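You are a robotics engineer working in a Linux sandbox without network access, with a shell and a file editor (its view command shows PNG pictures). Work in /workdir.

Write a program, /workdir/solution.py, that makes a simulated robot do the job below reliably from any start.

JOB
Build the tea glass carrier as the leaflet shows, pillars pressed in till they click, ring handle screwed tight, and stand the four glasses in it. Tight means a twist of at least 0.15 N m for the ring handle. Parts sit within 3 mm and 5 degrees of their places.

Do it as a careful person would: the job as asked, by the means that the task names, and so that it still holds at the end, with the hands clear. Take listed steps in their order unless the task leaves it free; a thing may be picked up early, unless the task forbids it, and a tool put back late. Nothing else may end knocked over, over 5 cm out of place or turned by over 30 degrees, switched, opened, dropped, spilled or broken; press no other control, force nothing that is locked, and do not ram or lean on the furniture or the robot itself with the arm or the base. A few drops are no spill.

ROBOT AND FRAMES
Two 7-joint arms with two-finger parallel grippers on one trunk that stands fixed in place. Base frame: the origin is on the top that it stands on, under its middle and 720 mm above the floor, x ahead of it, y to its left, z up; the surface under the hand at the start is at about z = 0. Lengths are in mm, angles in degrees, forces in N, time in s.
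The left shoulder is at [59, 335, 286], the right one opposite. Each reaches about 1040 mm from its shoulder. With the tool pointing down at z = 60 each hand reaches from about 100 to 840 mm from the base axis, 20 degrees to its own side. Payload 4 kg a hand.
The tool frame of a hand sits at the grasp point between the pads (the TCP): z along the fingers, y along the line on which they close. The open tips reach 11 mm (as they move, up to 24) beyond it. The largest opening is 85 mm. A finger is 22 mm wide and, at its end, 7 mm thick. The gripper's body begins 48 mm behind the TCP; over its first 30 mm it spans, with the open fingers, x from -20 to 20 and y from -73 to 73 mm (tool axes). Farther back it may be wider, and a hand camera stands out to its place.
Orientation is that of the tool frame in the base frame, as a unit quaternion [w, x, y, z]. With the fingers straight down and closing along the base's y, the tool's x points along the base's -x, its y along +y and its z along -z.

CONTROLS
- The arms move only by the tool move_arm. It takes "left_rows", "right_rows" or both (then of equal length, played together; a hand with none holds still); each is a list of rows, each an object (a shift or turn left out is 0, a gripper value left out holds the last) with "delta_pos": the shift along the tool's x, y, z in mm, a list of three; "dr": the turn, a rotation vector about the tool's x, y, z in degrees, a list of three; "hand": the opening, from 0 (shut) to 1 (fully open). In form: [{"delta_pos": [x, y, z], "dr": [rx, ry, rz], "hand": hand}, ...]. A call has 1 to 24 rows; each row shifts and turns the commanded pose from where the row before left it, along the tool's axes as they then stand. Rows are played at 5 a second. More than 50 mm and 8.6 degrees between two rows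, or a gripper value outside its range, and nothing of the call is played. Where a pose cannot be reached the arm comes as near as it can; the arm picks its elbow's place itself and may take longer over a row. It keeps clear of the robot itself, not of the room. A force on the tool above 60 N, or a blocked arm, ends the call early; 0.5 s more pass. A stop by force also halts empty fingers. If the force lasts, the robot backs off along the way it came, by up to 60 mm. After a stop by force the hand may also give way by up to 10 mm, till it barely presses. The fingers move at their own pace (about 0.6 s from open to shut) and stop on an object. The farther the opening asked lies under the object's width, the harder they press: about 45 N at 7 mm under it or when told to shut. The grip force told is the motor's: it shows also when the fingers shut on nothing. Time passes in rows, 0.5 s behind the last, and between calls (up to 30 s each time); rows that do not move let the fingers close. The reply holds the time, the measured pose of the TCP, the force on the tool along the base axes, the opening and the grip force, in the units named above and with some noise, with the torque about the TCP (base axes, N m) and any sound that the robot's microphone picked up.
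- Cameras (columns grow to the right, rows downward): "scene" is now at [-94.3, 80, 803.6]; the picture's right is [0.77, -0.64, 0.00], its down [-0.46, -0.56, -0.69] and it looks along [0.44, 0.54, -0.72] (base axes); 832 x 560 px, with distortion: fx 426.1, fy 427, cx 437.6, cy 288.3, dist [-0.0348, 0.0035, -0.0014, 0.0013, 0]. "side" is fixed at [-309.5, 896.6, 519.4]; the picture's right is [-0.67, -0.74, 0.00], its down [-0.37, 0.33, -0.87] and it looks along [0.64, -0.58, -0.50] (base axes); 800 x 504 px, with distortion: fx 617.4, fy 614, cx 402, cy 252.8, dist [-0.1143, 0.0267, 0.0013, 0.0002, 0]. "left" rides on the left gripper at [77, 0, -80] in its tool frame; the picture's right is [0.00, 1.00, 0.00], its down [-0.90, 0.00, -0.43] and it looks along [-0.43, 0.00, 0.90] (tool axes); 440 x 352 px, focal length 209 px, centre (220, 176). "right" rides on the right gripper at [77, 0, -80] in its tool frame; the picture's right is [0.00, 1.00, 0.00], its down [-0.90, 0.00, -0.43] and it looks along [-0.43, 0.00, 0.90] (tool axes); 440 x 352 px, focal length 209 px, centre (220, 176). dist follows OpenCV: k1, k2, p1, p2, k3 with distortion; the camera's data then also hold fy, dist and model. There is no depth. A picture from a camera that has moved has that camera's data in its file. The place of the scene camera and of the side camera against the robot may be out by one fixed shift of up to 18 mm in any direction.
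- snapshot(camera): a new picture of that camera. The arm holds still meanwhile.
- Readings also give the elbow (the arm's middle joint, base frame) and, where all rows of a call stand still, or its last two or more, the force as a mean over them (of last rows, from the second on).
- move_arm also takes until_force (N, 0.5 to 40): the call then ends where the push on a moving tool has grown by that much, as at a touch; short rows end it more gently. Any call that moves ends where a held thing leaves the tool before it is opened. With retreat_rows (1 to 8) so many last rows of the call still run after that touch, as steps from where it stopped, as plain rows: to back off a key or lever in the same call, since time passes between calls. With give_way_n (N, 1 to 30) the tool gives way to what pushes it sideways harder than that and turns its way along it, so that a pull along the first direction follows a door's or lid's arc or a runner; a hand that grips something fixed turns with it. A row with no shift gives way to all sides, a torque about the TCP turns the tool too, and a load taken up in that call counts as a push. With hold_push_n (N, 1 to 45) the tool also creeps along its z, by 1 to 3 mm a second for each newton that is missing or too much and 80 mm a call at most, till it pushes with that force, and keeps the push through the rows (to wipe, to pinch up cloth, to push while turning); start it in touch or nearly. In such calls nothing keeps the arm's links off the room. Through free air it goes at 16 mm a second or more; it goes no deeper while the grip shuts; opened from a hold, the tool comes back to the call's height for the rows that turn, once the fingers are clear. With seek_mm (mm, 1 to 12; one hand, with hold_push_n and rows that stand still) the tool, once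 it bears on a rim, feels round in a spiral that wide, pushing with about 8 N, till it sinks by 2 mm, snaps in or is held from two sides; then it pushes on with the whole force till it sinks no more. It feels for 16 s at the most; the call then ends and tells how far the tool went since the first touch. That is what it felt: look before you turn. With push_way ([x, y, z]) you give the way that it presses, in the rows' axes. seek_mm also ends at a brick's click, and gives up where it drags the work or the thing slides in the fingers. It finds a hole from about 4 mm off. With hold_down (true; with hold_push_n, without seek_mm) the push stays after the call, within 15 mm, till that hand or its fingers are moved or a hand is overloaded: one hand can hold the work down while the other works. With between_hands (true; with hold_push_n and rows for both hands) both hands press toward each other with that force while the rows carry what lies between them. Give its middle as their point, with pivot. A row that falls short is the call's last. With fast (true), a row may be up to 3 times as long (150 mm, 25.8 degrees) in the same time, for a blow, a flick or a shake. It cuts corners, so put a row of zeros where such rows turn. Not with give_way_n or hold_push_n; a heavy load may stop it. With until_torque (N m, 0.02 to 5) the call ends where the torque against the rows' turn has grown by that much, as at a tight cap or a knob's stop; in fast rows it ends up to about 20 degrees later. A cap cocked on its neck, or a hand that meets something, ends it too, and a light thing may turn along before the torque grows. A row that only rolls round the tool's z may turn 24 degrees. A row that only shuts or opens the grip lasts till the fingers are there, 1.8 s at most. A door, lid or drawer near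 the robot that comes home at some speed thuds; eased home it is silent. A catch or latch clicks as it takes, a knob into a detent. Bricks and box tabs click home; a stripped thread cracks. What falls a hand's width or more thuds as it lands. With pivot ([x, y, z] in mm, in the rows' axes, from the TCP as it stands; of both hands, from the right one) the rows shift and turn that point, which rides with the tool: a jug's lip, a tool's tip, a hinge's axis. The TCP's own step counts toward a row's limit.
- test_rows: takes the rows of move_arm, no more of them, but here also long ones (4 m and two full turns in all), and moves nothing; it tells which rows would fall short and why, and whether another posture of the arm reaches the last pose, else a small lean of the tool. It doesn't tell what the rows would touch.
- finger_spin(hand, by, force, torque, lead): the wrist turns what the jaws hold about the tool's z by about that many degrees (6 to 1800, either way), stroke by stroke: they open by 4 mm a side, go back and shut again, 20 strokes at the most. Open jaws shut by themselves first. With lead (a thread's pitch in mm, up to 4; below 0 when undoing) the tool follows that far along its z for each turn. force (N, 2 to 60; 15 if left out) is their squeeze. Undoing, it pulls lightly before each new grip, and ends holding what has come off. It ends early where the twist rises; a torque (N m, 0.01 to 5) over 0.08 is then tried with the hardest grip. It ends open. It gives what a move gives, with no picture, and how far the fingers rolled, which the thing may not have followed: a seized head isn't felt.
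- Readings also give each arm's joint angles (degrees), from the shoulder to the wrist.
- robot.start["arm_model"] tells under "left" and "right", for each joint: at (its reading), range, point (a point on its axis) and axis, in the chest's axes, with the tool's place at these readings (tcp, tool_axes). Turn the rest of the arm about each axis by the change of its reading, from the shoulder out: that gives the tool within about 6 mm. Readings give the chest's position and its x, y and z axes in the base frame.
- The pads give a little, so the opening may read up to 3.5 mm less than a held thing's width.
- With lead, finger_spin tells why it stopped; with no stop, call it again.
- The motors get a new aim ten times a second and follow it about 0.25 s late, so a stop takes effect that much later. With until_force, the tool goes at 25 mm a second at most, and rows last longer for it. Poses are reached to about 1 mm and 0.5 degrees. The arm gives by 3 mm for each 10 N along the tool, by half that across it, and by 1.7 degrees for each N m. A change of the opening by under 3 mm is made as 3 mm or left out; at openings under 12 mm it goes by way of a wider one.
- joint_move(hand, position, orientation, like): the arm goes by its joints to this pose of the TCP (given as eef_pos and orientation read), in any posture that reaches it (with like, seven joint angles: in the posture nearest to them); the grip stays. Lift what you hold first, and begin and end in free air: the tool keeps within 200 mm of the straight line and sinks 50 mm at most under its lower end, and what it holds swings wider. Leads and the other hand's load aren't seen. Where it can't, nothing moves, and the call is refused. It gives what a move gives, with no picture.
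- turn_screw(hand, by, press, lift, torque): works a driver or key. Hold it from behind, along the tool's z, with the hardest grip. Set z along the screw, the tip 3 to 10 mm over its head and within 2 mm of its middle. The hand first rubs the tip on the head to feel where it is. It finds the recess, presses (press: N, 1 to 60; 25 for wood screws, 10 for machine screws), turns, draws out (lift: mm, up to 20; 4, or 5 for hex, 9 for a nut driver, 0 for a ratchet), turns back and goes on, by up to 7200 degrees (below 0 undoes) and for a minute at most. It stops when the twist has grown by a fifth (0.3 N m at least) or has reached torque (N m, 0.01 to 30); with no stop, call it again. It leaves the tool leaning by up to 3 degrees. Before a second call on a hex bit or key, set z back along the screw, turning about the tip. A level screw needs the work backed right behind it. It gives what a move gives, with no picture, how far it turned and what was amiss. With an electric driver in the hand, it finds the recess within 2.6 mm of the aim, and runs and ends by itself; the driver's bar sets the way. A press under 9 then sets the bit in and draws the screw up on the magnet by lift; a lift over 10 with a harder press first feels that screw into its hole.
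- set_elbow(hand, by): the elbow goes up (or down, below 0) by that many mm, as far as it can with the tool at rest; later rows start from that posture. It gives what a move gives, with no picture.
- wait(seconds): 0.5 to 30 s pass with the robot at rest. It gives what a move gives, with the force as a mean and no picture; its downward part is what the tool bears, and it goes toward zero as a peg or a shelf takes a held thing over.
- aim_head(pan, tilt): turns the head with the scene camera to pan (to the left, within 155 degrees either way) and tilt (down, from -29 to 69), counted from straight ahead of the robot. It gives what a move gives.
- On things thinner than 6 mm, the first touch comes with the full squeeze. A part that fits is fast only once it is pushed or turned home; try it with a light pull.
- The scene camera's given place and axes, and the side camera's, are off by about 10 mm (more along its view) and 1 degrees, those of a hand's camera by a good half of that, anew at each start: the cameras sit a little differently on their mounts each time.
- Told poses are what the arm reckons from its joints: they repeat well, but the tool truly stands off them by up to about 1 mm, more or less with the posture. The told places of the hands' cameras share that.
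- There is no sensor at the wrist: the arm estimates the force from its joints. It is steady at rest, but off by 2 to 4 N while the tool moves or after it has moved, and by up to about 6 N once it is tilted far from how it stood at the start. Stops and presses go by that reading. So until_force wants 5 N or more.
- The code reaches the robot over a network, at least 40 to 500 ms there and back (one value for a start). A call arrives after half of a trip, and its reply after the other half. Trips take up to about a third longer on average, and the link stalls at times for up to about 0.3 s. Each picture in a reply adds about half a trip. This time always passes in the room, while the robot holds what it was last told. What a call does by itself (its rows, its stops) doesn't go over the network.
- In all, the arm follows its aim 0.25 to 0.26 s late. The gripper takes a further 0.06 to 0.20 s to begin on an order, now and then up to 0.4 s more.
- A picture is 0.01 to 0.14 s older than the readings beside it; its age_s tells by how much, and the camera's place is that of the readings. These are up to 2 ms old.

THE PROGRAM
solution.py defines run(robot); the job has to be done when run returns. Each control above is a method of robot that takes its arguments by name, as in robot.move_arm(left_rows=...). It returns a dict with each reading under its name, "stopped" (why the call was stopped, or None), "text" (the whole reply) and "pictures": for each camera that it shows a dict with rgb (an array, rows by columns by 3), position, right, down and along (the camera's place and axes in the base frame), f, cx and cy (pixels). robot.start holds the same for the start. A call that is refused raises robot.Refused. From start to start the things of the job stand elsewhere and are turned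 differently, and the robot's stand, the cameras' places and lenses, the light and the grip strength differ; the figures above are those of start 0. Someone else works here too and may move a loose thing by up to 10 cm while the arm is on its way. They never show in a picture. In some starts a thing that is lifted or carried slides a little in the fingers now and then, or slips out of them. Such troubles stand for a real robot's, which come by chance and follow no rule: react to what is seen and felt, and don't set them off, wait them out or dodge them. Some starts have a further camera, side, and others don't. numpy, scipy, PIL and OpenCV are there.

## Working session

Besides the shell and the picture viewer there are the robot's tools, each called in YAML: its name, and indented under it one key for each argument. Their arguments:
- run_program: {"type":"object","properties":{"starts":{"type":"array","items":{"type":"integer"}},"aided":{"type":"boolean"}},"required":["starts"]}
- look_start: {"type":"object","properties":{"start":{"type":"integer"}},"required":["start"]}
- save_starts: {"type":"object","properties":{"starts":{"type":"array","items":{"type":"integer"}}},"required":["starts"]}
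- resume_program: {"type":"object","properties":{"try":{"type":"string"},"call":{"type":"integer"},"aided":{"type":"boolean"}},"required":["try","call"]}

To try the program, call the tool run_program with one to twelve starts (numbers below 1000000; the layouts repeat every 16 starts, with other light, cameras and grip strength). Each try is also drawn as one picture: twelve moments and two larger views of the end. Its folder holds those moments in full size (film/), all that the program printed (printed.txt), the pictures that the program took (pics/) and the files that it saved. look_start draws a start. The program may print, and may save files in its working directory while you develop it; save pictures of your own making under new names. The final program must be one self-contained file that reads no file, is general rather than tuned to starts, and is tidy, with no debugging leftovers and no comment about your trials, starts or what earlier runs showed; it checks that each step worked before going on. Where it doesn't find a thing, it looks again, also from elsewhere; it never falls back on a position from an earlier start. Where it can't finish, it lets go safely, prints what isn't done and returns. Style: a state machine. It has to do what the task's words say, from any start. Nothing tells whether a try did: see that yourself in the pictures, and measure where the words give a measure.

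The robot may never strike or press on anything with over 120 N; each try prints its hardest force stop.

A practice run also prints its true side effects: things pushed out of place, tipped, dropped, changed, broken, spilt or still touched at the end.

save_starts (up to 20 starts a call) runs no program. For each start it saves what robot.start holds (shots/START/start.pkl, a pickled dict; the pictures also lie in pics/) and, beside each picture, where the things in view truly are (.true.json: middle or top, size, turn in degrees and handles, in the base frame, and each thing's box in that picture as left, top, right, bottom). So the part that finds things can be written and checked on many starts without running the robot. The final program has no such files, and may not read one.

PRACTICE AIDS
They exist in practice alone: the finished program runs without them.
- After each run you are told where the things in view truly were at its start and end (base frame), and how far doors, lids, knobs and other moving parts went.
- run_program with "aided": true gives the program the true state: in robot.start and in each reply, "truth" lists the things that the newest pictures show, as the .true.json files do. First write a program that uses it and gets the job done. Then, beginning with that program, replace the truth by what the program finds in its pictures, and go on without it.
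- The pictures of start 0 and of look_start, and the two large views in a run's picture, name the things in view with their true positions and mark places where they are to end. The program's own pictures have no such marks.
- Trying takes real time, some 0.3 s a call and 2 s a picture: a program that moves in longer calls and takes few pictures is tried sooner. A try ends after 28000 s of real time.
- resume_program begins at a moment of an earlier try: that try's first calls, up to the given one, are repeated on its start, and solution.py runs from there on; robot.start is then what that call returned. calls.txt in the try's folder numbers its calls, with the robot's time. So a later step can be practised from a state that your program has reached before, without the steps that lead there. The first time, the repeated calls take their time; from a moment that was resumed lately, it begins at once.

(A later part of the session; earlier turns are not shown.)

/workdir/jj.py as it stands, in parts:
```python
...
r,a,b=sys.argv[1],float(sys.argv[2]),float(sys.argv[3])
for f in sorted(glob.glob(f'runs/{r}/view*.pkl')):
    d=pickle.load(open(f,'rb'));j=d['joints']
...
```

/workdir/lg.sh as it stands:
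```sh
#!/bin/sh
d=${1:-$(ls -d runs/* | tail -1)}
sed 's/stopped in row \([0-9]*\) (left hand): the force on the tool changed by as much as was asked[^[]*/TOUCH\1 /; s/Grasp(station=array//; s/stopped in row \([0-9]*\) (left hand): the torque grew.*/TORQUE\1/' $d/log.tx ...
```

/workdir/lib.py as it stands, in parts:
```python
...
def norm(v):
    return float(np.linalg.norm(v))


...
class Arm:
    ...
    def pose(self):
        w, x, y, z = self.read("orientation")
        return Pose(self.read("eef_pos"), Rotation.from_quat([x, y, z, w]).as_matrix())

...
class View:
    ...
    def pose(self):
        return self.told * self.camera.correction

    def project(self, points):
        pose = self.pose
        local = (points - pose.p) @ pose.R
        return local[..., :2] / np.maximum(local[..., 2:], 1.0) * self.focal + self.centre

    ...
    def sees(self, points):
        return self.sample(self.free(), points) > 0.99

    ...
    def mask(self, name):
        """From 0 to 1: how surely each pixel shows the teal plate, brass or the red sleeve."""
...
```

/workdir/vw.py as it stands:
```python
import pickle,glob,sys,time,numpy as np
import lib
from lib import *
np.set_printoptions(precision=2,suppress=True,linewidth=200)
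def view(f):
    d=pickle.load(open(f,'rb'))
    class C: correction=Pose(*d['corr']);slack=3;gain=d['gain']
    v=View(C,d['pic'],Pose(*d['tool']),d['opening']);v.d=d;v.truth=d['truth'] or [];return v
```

```bash
cd /workdir; for r in 80 81 82 83 84 85 86 87; do echo "#### $r"; ./lg.sh runs/023_start$r | grep -a -E "DROPPED|Setback|^plan|Not done|HEARD|^plate|^   (pillar|plate|sleeve)" | grep -a -v -E "pillar \[2[17][0-9].* 0 0\.|plan MOUNT \(\[ 0.,  0., 12" | uniq -c | cut -c1-120 | head -60; done
```

```text
#### 80
      1 plate [248.24 426.23  25.21] 0.4 0.87 [248.24 426.23  25.  ]
      1    plate [248.24 426.23  25.  ] 0 1.0
      1    sleeve [503.42 251.77  34.01] 0 0.61
      1 DROPPED pillar [405.5 357.7 141.7]
      1 Setback: dropped on purpose.
      1 plate [247.17 425.56  25.85] 0.4 0.85 [247.17 425.56  25.  ]
      1    plate [247.17 425.56  25.  ] 0 1.0
      1    pillar [353.95 316.39  37.5 ] 0 0.62
      1    sleeve [502.51 251.61  34.  ] 0 0.6
      1 plan MOUNT ([40.,  0., -3.]), width=33.5, depth=7.0, yaw=180.0, lean=-8, bank=0)
      1 HEARD 415.0 : thud
      1 DROPPED plate [412.7 425.4 199.5]
      1 Setback: dropped on purpose.
      1 plate [318.87 426.6   59.98] 28.4 0.82 [318.87 426.6   35.  ]
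      1    plate [318.87 426.6   59.98] 28 1.0
      1    sleeve [502.68 251.78  34.  ] 0 0.6
      1 Setback: no pillar is in sight.
      1 plate [321.3  426.87  60.09] 29.1 0.77 [321.3  426.87  35.  ]
      1    plate [321.3  426.87  60.09] 29 1.0
      1    sleeve [505.41 250.02  34.01] 0 0.67
      1 Setback: no pillar is in sight.
      1 plate [321.05 426.93  60.73] 28.9 0.84 [321.05 426.93  35.  ]
      1    plate [321.05 426.93  60.73] 29 1.0
      1    sleeve [504.57 250.75  34.  ] 0 0.63
      1 Setback: no pillar is in sight.
      1 plate [320.78 427.02  60.3 ] 29.2 0.72 [320.78 427.02  35.  ]
      1    plate [320.78 427.02  60.3 ] 29 1.0
      1    sleeve [505.02 250.32  34.  ] 0 0.64
      1 Setback: no pillar is in sight.
      1 plate [321.44 426.94  60.71] 28.8 0.71 [321.44 426.94  35.  ]
      1    plate [321.44 426.94  60.71] 29 1.0
      1    sleeve [505.87 250.21  34.01] 0 0.68
      1 Setback: no pillar is in sight.
      1 plate [319.29 427.37  59.88] 28.5 0.93 [319.29 427.37  35.  ]
      1    plate [319.29 427.37  59.88] 28 1.0
      1    sleeve [502.8  251.89  34.  ] 0 0.62
      1 Setback: no pillar is in sight.
      1 plate [320.27 427.08  59.79] 28.6 0.93 [320.27 427.08  35.  ]
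      1    plate [320.27 427.08  59.79] 29 1.0
      1    sleeve [504.59 250.85  34.  ] 0 0.6
      1 Setback: no pillar is in sight.
      1 plate [318.84 425.68  58.76] 28.0 0.75 [318.84 425.68  35.  ]
      1    plate [318.84 425.68  58.76] 28 1.0
      1    sleeve [504.34 251.32  34.  ] 0 0.61
      1 Setback: no pillar is in sight.
      1 plate [320.91 426.87  59.86] 28.8 0.86 [320.91 426.87  35.  ]
      1    plate [320.91 426.87  59.86] 29 1.0
      1    sleeve [505.61 250.21  34.  ] 0 0.69
      1 Setback: no pillar is in sight.
      1 Not done: 1 x pillar, 1 x plate, 1 x sleeve, 1 x ring handle, 4 x glass.
#### 81
      1 plate [249.22 225.14  25.15] 0.4 0.98 [249.22 225.14  25.  ]
      1    plate [249.22 225.14  25.  ] 0 1.0
      1    sleeve [538.28 137.24  25.  ] 0 0.73
      1 Setback: the move was stopped (stopped in row 6 (left hand): the held thing left the tool; the commanded pose is
      1 plate [249.53 225.06  25.57] 0.3 0.99 [249.53 225.06  25.  ]
      1    plate [249.53 225.06  25.  ] 0 1.0
      1    pillar [318.38 137.07  37.5 ] 0 0.69
      1    sleeve [538.75 137.23  25.01] 0 0.74
      1 DROPPED pillar [318.1 137.3 129. ]
      1 Setback: dropped on purpose.
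      1 plate [249.37 225.1   25.76] 0.2 0.99 [249.37 225.1   25.  ]
      1    plate [249.37 225.1   25.  ] 0 1.0
      1    pillar [322.95 135.81  37.5 ] 0 0.7
      1    sleeve [538.57 137.15  25.01] 0 0.74
      1 plan MOUNT ([40.,  0., -3.]), width=33.5, depth=7.0, yaw=180.0, lean=-8, bank=0)
      1 HEARD 433.4 : thud
      1 DROPPED plate [395.6 224.  200.5]
      1 Setback: dropped on purpose.
      1 plate [305.38 224.9   54.25] 23.7 0.96 [305.38 224.9   35.  ]
      1    plate [305.38 224.9   54.25] 24 1.0
      1    sleeve [538.71 137.18  25.01] 0 0.73
      1 Setback: no pillar is in sight.
      1 plate [305.48 224.83  54.58] 23.5 0.97 [305.48 224.83  35.  ]
      1    plate [305.48 224.83  54.58] 24 1.0
      1    sleeve [538.74 137.4   25.  ] 0 0.74
      1 Setback: no pillar is in sight.
      1 plate [305.36 224.96  53.95] 23.5 0.98 [305.36 224.96  35.  ]
      1    plate [305.36 224.96  53.95] 24 1.0
      1    sleeve [538.89 136.97  25.  ] 0 0.73
      1 Setback: no pillar is in sight.
      1 plate [305.35 224.79  54.19] 23.6 0.96 [305.35 224.79  35.  ]
      1    plate [305.35 224.79  54.19] 24 1.0
      1    sleeve [538.52 137.15  25.01] 0 0.74
      1 Setback: no pillar is in sight.
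      1 plate [305.43 225.02  54.32] 23.6 0.98 [305.43 225.02  35.  ]
      1    plate [305.43 225.02  54.32] 24 1.0
      1    sleeve [538.65 136.96  25.01] 0 0.74
      1 Setback: no pillar is in sight.
      1 plate [305.44 224.9   54.52] 23.9 0.98 [305.44 224.9   35.  ]
      1    plate [305.44 224.9   54.52] 24 1.0
      1    sleeve [538.68 137.3   25.01] 0 0.74
      1 Setback: no pillar is in sight.
      1 plate [305.39 224.79  54.42] 23.7 0.98 [305.39 224.79  35.  ]
      1    plate [305.39 224.79  54.42] 24 1.0
      1    sleeve [538.61 137.26  25.  ] 0 0.74
      1 Setback: no pillar is in sight.
      1 plate [305.25 224.91  54.26] 23.6 0.97 [305.25 224.91  35.  ]
      1    plate [305.25 224.91  54.26] 24 1.0
      1    sleeve [538.66 137.29  25.01] 0 0.75
      1 Setback: no pillar is in sight.
      1 plate [305.28 224.76  54.34] 23.6 0.99 [305.28 224.76  35.  ]
      1    plate [305.28 224.76  54.34] 24 1.0
      1    sleeve [538.5 137.   25. ] 0 0.74
      1 Setback: no pillar is in sight.
      1 Not done: 1 x pillar, 1 x plate, 1 x sleeve, 1 x ring handle, 4 x glass.
#### 82
      1 plate [248.99 225.79  25.91] 0.6 0.91 [248.99 225.79  25.  ]
      1    plate [248.99 225.79  25.  ] 0 1.0
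      1    sleeve [493.13 107.12  34.  ] 0 0.47
      1 HEARD 279.9 : thud
      1 DROPPED pillar [217.4  52.7 158. ]
      1 Setback: dropped on purpose.
      1 plate [249.14 226.01  26.06] 0.2 0.96 [249.14 226.01  25.  ]
      1    plate [249.14 226.01  25.  ] 0 1.0
      1    sleeve [493.61 107.49  34.  ] 0 0.58
      1 plan MOUNT ([40.,  0., -3.]), width=33.5, depth=7.0, yaw=180.0, lean=-8, bank=0)
      1 DROPPED plate [420.7 225.2 201. ]
      1 Setback: dropped on purpose.
      1 plate [316.87 225.77  59.5 ] 28.0 0.96 [316.87 225.77  35.  ]
      1    plate [316.87 225.77  59.5 ] 28 1.0
      1    sleeve [493.74 107.5   34.01] 0 0.57
      1 Setback: no pillar is in sight.
      1 plate [316.94 225.96  59.31] 28.0 0.94 [316.94 225.96  35.  ]
      1    plate [316.94 225.96  59.31] 28 1.0
      1    sleeve [493.51 107.62  34.  ] 0 0.51
      1 Setback: no pillar is in sight.
      1 plate [316.86 225.73  59.25] 27.8 0.95 [316.86 225.73  35.  ]
      1    plate [316.86 225.73  59.25] 28 1.0
      1    sleeve [493.51 107.67  34.  ] 0 0.51
      1 Setback: no pillar is in sight.
      1 plate [316.74 225.42  59.19] 27.9 0.93 [316.74 225.42  35.  ]
      1    plate [316.74 225.42  59.19] 28 1.0
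      1    sleeve [493.59 107.07  34.  ] 0 0.5
      1 Setback: no pillar is in sight.
      1 plate [316.78 225.6   59.77] 28.0 0.92 [316.78 225.6   35.  ]
      1    plate [316.78 225.6   59.77] 28 1.0
      1    sleeve [493.43 107.06  34.  ] 0 0.61
      1 Setback: no pillar is in sight.
      1 plate [316.66 225.64  59.48] 27.8 0.93 [316.66 225.64  35.  ]
      1    plate [316.66 225.64  59.48] 28 1.0
      1    sleeve [493.47 107.26  34.  ] 0 0.6
      1 Setback: no pillar is in sight.
      1 plate [316.88 225.83  59.39] 28.0 0.94 [316.88 225.83  35.  ]
      1    plate [316.88 225.83  59.39] 28 1.0
      1    sleeve [493.72 107.63  34.  ] 0 0.63
      1 Setback: no pillar is in sight.
      1 plate [316.72 225.62  59.11] 27.9 0.94 [316.72 225.62  35.  ]
      1    plate [316.72 225.62  59.11] 28 1.0
      1    sleeve [493.67 107.19  34.  ] 0 0.53
      1 Setback: no pillar is in sight.
      1 plate [316.83 225.3   59.62] 27.9 0.94 [316.83 225.3   35.  ]
      1    plate [316.83 225.3   59.62] 28 1.0
      1    sleeve [493.46 106.85  34.01] 0 0.54
      1 Setback: no pillar is in sight.
      1 Not done: 1 x pillar, 1 x plate, 1 x sleeve, 1 x ring handle, 4 x glass.
#### 83
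      1 plate [248.61 175.49  25.53] 0.2 0.98 [248.61 175.49  25.  ]
      1    plate [248.61 175.49  25.  ] 0 1.0
      1    pillar [269.85   0.59  40.5 ] 0 0.41
      1    sleeve [537.95  20.54   9.4 ] 85 0.64
      1 DROPPED pillar [449.8 140.6 158.4]
      1 Setback: dropped on purpose.
      1 plate [249.04 175.63  25.5 ] 0.1 0.99 [249.04 175.63  25.  ]
      1    plate [249.04 175.63  25.  ] 0 1.0
      1    sleeve [537.64  20.68  10.77] 93 0.63
      1 Setback: no pillar is in sight.
      1 plate [248.76 175.38  25.59] 0.4 0.98 [248.76 175.38  25.  ]
      1    plate [248.76 175.38  25.  ] 0 1.0
      1    sleeve [537.21  20.76  10.92] 87 0.63
      1 Setback: no pillar is in sight.
      1 plate [248.7  175.11  25.38] 0.2 0.98 [248.7  175.11  25.  ]
      1 Setback: a pose is out of reach.
      1 plate [248.96 175.64  25.73] 0.2 0.99 [248.96 175.64  25.  ]
      1    plate [248.96 175.64  25.  ] 0 1.0
      1    sleeve [537.67  20.29   9.7 ] 85 0.64
      1    pillar [428.67 111.77  48.5 ] 0 0.49
      3 Setback: the carrier is not where it was.
      1 Setback: the pillar is not where it was.
      1 plate [248.8  175.82  25.83] 0.2 0.98 [248.8  175.82  25.  ]
      1    plate [248.8  175.82  25.  ] 0 1.0
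      1    pillar [424.81 128.68  48.5 ] 0 0.42
      1    sleeve [537.54  20.33  10.59] 98 0.66
      1 Setback: the carrier is not where it was.
      1 Setback: the pillar is not where it was.
      1 Setback: a pose is out of reach.
      1 Not done: 4 x pillar, 1 x plate, 1 x sleeve, 1 x ring handle, 4 x glass.
#### 84
      1 plate [248.53 224.16  26.05] 0.8 0.94 [248.53 224.16  25.  ]
      1    plate [248.53 224.16  25.  ] 0 1.0
      1    sleeve [372.74  63.87  34.  ] 0 0.56
      1 DROPPED pillar [287.1 132.3 158.1]
      1 Setback: dropped on purpose.
      1 plate [248.58 224.04  26.67] 0.2 0.96 [248.58 224.04  25.  ]
      1    plate [248.58 224.04  25.  ] 0 1.0
      1    sleeve [372.82  63.26  34.  ] 0 0.59
      1 Setback: no pillar is in sight.
      1 plate [248.26 224.56  26.03] 0.8 0.96 [248.26 224.56  25.  ]
      1    plate [248.26 224.56  25.  ] 0 1.0
      1    pillar [254.01  94.97  40.5 ] 0 0.4
      1    sleeve [373.27  64.13  34.  ] 0 0.57
      1 Setback: the pillar is not where it was.
      1 plate [249.24 224.17  25.21] 0.6 0.96 [249.24 224.17  25.  ]
      1    plate [249.24 224.17  25.  ] 0 1.0
      1    pillar [252.29  92.68  40.5 ] 0 0.5
      1    sleeve [373.39  63.98  33.99] 0 0.54
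      1 Setback: the pillar does not show in its place.
      1 Setback: a pose is out of reach.
      1 plate [248.33 224.4   26.11] 0.8 0.97 [248.33 224.4   25.  ]
      1    plate [248.33 224.4   25.  ] 0 1.0
      1    pillar [417.51 319.14  22.39] 111 0.41
      1    sleeve [372.75  64.1   34.  ] 0 0.6
      1 Setback: the hand finds no way to the pillar.
      1 plate [248.65 224.36  26.98] 0.4 0.97 [248.65 224.36  25.  ]
      1    plate [248.65 224.36  25.  ] 0 1.0
      1    pillar [417.22 319.87  19.09] 104 0.4
      1    sleeve [373.01  64.71  34.  ] 0 0.56
      1 Setback: the hand finds no way to the pillar.
      1 plate [248.53 224.15  25.79] 0.6 0.98 [248.53 224.15  25.  ]
      1    plate [248.53 224.15  25.  ] 0 1.0
      1    pillar [417.34 319.    21.85] 108 0.33
      1    sleeve [373.67  63.94  34.  ] 0 0.57
      1 Setback: the pillar is not where it was.
      1 plate [248.84 224.06  25.95] 0.6 0.95 [248.84 224.06  25.  ]
      1    plate [248.84 224.06  25.  ] 0 1.0
      1    pillar [417.47 319.29  22.43] 110 0.44
      1    sleeve [372.54  63.47  34.  ] 0 0.61
      1 Setback: the hand finds no way to the pillar.
      1 plate [248.24 224.42  24.85] 0.9 0.99 [248.24 224.42  25.  ]
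      1    plate [248.24 224.42  25.  ] 0 1.0
      1    pillar [417.11 319.06  22.69] 109 0.38
      1    sleeve [373.3   63.81  34.  ] 0 0.56
      1 Setback: the hand finds no way to the pillar.
      1 Not done: 1 x pillar, 1 x plate, 1 x sleeve, 1 x ring handle, 4 x glass.
#### 85
      1 plate [248.59 225.51  25.28] 0.2 0.89 [248.59 225.51  25.  ]
      1    plate [248.59 225.51  25.  ] 0 1.0
      1    sleeve [487.29  11.51  34.01] 0 0.71
      1 DROPPED pillar [319.9 123.6 158.6]
      1 Setback: dropped on purpose.
      1 plate [249.04 225.43  25.38] 0.1 0.97 [249.04 225.43  25.  ]
      1    plate [249.04 225.43  25.  ] 0 1.0
      1    sleeve [487.12  11.47  34.01] 0 0.71
      1    pillar [315.93 104.07  20.51] 101 0.43
      1 Setback: the pillar is not where it was.
      1 plate [248.89 225.48  25.5 ] 0.5 0.97 [248.89 225.48  25.  ]
      1    plate [248.89 225.48  25.  ] 0 1.0
      1    pillar [315.78 104.    20.08] 101 0.39
      1    sleeve [487.35  11.44  34.01] 0 0.69
      1 plan LAY ([0., 0., 0.]), width=14, depth=8, yaw=180, lean=-10, bank=14)
      1 plan MOUNT ([ 0.,  0., 10.]), width=14, depth=8, yaw=0, lean=45, bank=0)
      1 Setback: the pillar is not where it was.
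      1 plate [248.62 225.33  26.23] 0.5 0.96 [248.62 225.33  25.  ]
      1    plate [248.62 225.33  25.  ] 0 1.0
      1    pillar [423.15  50.11  15.75] 89 0.35
      1    sleeve [486.91  11.54  34.  ] 0 0.53
      1 plan MOUNT ([ 0.,  0., 10.]), width=14, depth=8, yaw=0, lean=50, bank=0)
      1 plan MOUNT ([40.,  0., -3.]), width=33.5, depth=7.0, yaw=180.0, lean=-8, bank=0)
      1 DROPPED plate [290.7 225.6 200.3]
      1 Setback: dropped on purpose.
      1 plate [249.31 228.26  25.22] 0.3 0.95 [249.31 228.26  25.  ]
      1    plate [249.31 228.26  25.  ] 0 1.0
      1    sleeve [487.24  11.59  34.  ] 0 0.67
      1 plan MOUNT ([40.,  0., -3.]), width=33.5, depth=7.0, yaw=180.0, lean=-8, bank=0)
      1 plan MOUNT ([ 0.,  0., 13.]), width=22, depth=12, yaw=105, lean=0, bank=0)
      1 HEARD 906.2 : thud
      1 DROPPED sleeve [487.3  11.8 232.2]
      1 Setback: dropped on purpose.
      1    sleeve [482.15 -12.45  25.  ] 0 0.42
      1 Setback: the sleeve is not where it was.
      1    sleeve [481.72 -10.06  25.  ] 0 0.43
      1 plan MOUNT ([ 0.,  0., 13.]), width=22, depth=12, yaw=165, lean=10, bank=0)
      1 Setback: the sleeve is not where it was.
      1    sleeve [481.64  -9.57  25.  ] 0 0.38
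      1 plan MOUNT ([ 0.,  0., 13.]), width=22, depth=12, yaw=135, lean=10, bank=0)
      1 Setback: the sleeve is not where it was.
      1    sleeve [481.7  -11.09  25.  ] 0 0.34
      1 plan MOUNT ([ 0.,  0., 13.]), width=22, depth=12, yaw=105, lean=20, bank=0)
      1 Setback: the sleeve is not where it was.
      1    sleeve [480.98  -9.22  25.  ] 0 0.41
      1 Setback: the sleeve is not where it was.
      1    sleeve [481.35 -10.38  25.  ] 0 0.38
      1 Setback: the sleeve is not where it was.
      1 Setback: no sleeve is in sight.
      1    sleeve [481.79 -10.95  25.  ] 0 0.41
      1 Setback: the sleeve is not where it was.
      1 Setback: no sleeve is in sight.
      1 Not done: 1 x sleeve, 1 x ring handle, 4 x glass.
#### 86
      1 plate [249.04 274.53  25.36] 0.5 0.95 [249.04 274.53  25.  ]
      1    plate [249.04 274.53  25.  ] 0 1.0
      1    sleeve [534.45 137.33  25.01] 0 0.77
      1 DROPPED pillar [430.6 211.5 129.2]
      1 Setback: dropped on purpose.
      1 plate [249.46 274.87  25.81] 0.5 0.95 [249.46 274.87  25.  ]
      1    plate [249.46 274.87  25.  ] 0 1.0
      1    sleeve [534.48 137.42  25.01] 0 0.76
      1 Setback: no pillar is in sight.
      1 plate [249.4  274.76  25.52] 0.6 0.94 [249.4  274.76  25.  ]
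      1    plate [249.4  274.76  25.  ] 0 1.0
      1    sleeve [534.42 137.48  25.01] 0 0.76
      1    pillar [403.81 169.24  16.62] 91 0.38
      1 Setback: the hand finds no way to the pillar.
      1 plate [249.17 274.77  25.16] 0.4 0.98 [249.17 274.77  25.  ]
      1    plate [249.17 274.77  25.  ] 0 1.0
      1    sleeve [534.64 137.42  25.  ] 0 0.74
      1    pillar [404.35 168.86  15.23] 93 0.37
      1 Setback: the pillar is not where it was.
      1 plate [249.41 274.71  25.17] 0.4 0.96 [249.41 274.71  25.  ]
      1    plate [249.41 274.71  25.  ] 0 1.0
      1    sleeve [534.51 137.41  25.  ] 0 0.77
      1 Setback: no pillar is in sight.
      1 plate [249.21 274.49  25.38] 0.6 0.96 [249.21 274.49  25.  ]
      1    plate [249.21 274.49  25.  ] 0 1.0
      1    sleeve [534.44 137.21  25.  ] 0 0.75
      1 Setback: no pillar is in sight.
      1 Setback: a pose is out of reach.
      1 plate [249.24 274.66  25.73] 0.5 0.92 [249.24 274.66  25.  ]
      1    plate [249.24 274.66  25.  ] 0 1.0
      1    sleeve [534.02 137.22  25.  ] 0 0.74
      1 Setback: no pillar is in sight.
      1 plate [249.4  274.86  25.61] 0.5 0.97 [249.4  274.86  25.  ]
      1    plate [249.4  274.86  25.  ] 0 1.0
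      1    sleeve [534.5  137.3   25.01] 0 0.76
      1 Setback: no pillar is in sight.
      1 plate [249.3  274.56  25.79] 0.3 0.95 [249.3  274.56  25.  ]
      1    plate [249.3  274.56  25.  ] 0 1.0
      1    sleeve [534.36 137.36  25.  ] 0 0.74
      1 Setback: no pillar is in sight.
      1 plate [249.37 274.62  25.37] 0.3 0.98 [249.37 274.62  25.  ]
      1    plate [249.37 274.62  25.  ] 0 1.0
      1    sleeve [534.34 137.57  25.01] 0 0.76
      1 Setback: no pillar is in sight.
      1 Not done: 1 x pillar, 1 x plate, 1 x sleeve, 1 x ring handle, 4 x glass.
#### 87
      1 plate [249.12 224.12  24.97] 0.2 0.93 [249.12 224.12  25.  ]
      1    plate [249.12 224.12  25.  ] 0 1.0
      1    sleeve [507.18  18.46  34.01] 0 0.65
      1 DROPPED pillar [429.3 161.6 128.5]
      1 Setback: dropped on purpose.
      1 plate [249.68 224.18  25.77] 0.3 0.95 [249.68 224.18  25.  ]
      1    plate [249.68 224.18  25.  ] 0 1.0
      1    pillar [395.89 109.65  17.92] 91 0.37
      1    sleeve [507.49  18.02  34.01] 0 0.65
      1 Setback: the pillar is not where it was.
      1 plate [249.42 224.15  25.97] 0.4 0.97 [249.42 224.15  25.  ]
      1    plate [249.42 224.15  25.  ] 0 1.0
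      1    pillar [347.06  84.21  16.68] 88 0.38
      1    sleeve [507.4   17.76  34.01] 0 0.66
      1 plan MOUNT ([ 0.,  0., 10.]), width=14, depth=8, yaw=180, lean=-30, bank=0)
      1 plan MOUNT ([40.,  0., -3.]), width=33.5, depth=7.0, yaw=180.0, lean=-8, bank=0)
      1 DROPPED plate [290.9 224.8 202.9]
      1 Setback: dropped on purpose.
      1 plate [251.83 223.69  25.91] 0.3 0.96 [251.83 223.69  25.  ]
      1    plate [251.83 223.69  25.  ] 0 1.0
      1    sleeve [507.63  18.05  34.01] 0 0.65
      1 plan MOUNT ([40.,  0., -3.]), width=33.5, depth=7.0, yaw=180.0, lean=-8, bank=0)
      1 plan MOUNT ([ 0.,  0., 13.]), width=22, depth=12, yaw=105, lean=0, bank=0)
      1 DROPPED sleeve [507.2  17.1 206. ]
      1 Setback: dropped on purpose.
      1    sleeve [507.9   15.98  34.01] 0 0.64
      1 plan MOUNT ([ 0.,  0., 13.]), width=22, depth=12, yaw=270, lean=0, bank=0)
      1 Not done: 1 x ring handle, 4 x glass.
```

```bash
cd /workdir && cat > crops.py <<'EOF'
# crops.py RUN x y z t0 t1 out : crops round a point in the views that see it closest
from vw import *
r=sys.argv[1];P=np.array([float(a) for a in sys.argv[2:5]]);t0,t1=float(sys.argv[5]),float(sys.argv[6])
V=[v for v in map(view,sorted(glob.glob(f'runs/{r}/view*.pkl'))) if t0<=v.d['t']<=t1 and v.sees(P[None])[0]]
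V=sorted(V,key=lambda v:norm(v.pose.p-P))
V=V[:3]+V[len(V)//3:][:3]
rows=[]
for v in V:
    c=v.project(P[None])[0];h=int(60*v.focal/norm(v.pose.p-P))
    def crop(im): 
        M=np.array([[150/h,0,150-c[0]*150/h],[0,150/h,150-c[1]*150/h]]);return cv2.warpAffine(im,M,(300,300),flags=cv2.INTER_CUBIC)
    a=crop(np.asarray(v.d['pic']['rgb']));m=crop((255*v.mask(sys.argv[8] if len(sys.argv)>8 else 'brass')).astype(np.uint8))
    cv2.putText(a,'%d'%norm(v.pose.p-P),(5,20),0,0.6,(255,255,255),1)
    rows.append(np.vstack([a,np.dstack([m]*3)]))
cv2.imwrite(sys.argv[7],np.hstack(rows)[...,::-1])
EOF
python3 crops.py 023_start86 403 169 16 300 1700 v/a.png; python3 crops.py 023_start84 418 320 24 300 1700 v/b.png;  python3 crops.py 023_start85 481 -25 11 910 1900 v/c.png red; python3 -c "
import cv2,numpy as np
cv2.imwrite('v/abc.png',np.vstack([cv2.imread('v/%s.png'%k) for k in 'abc']))"
```

```text
(no output)
```

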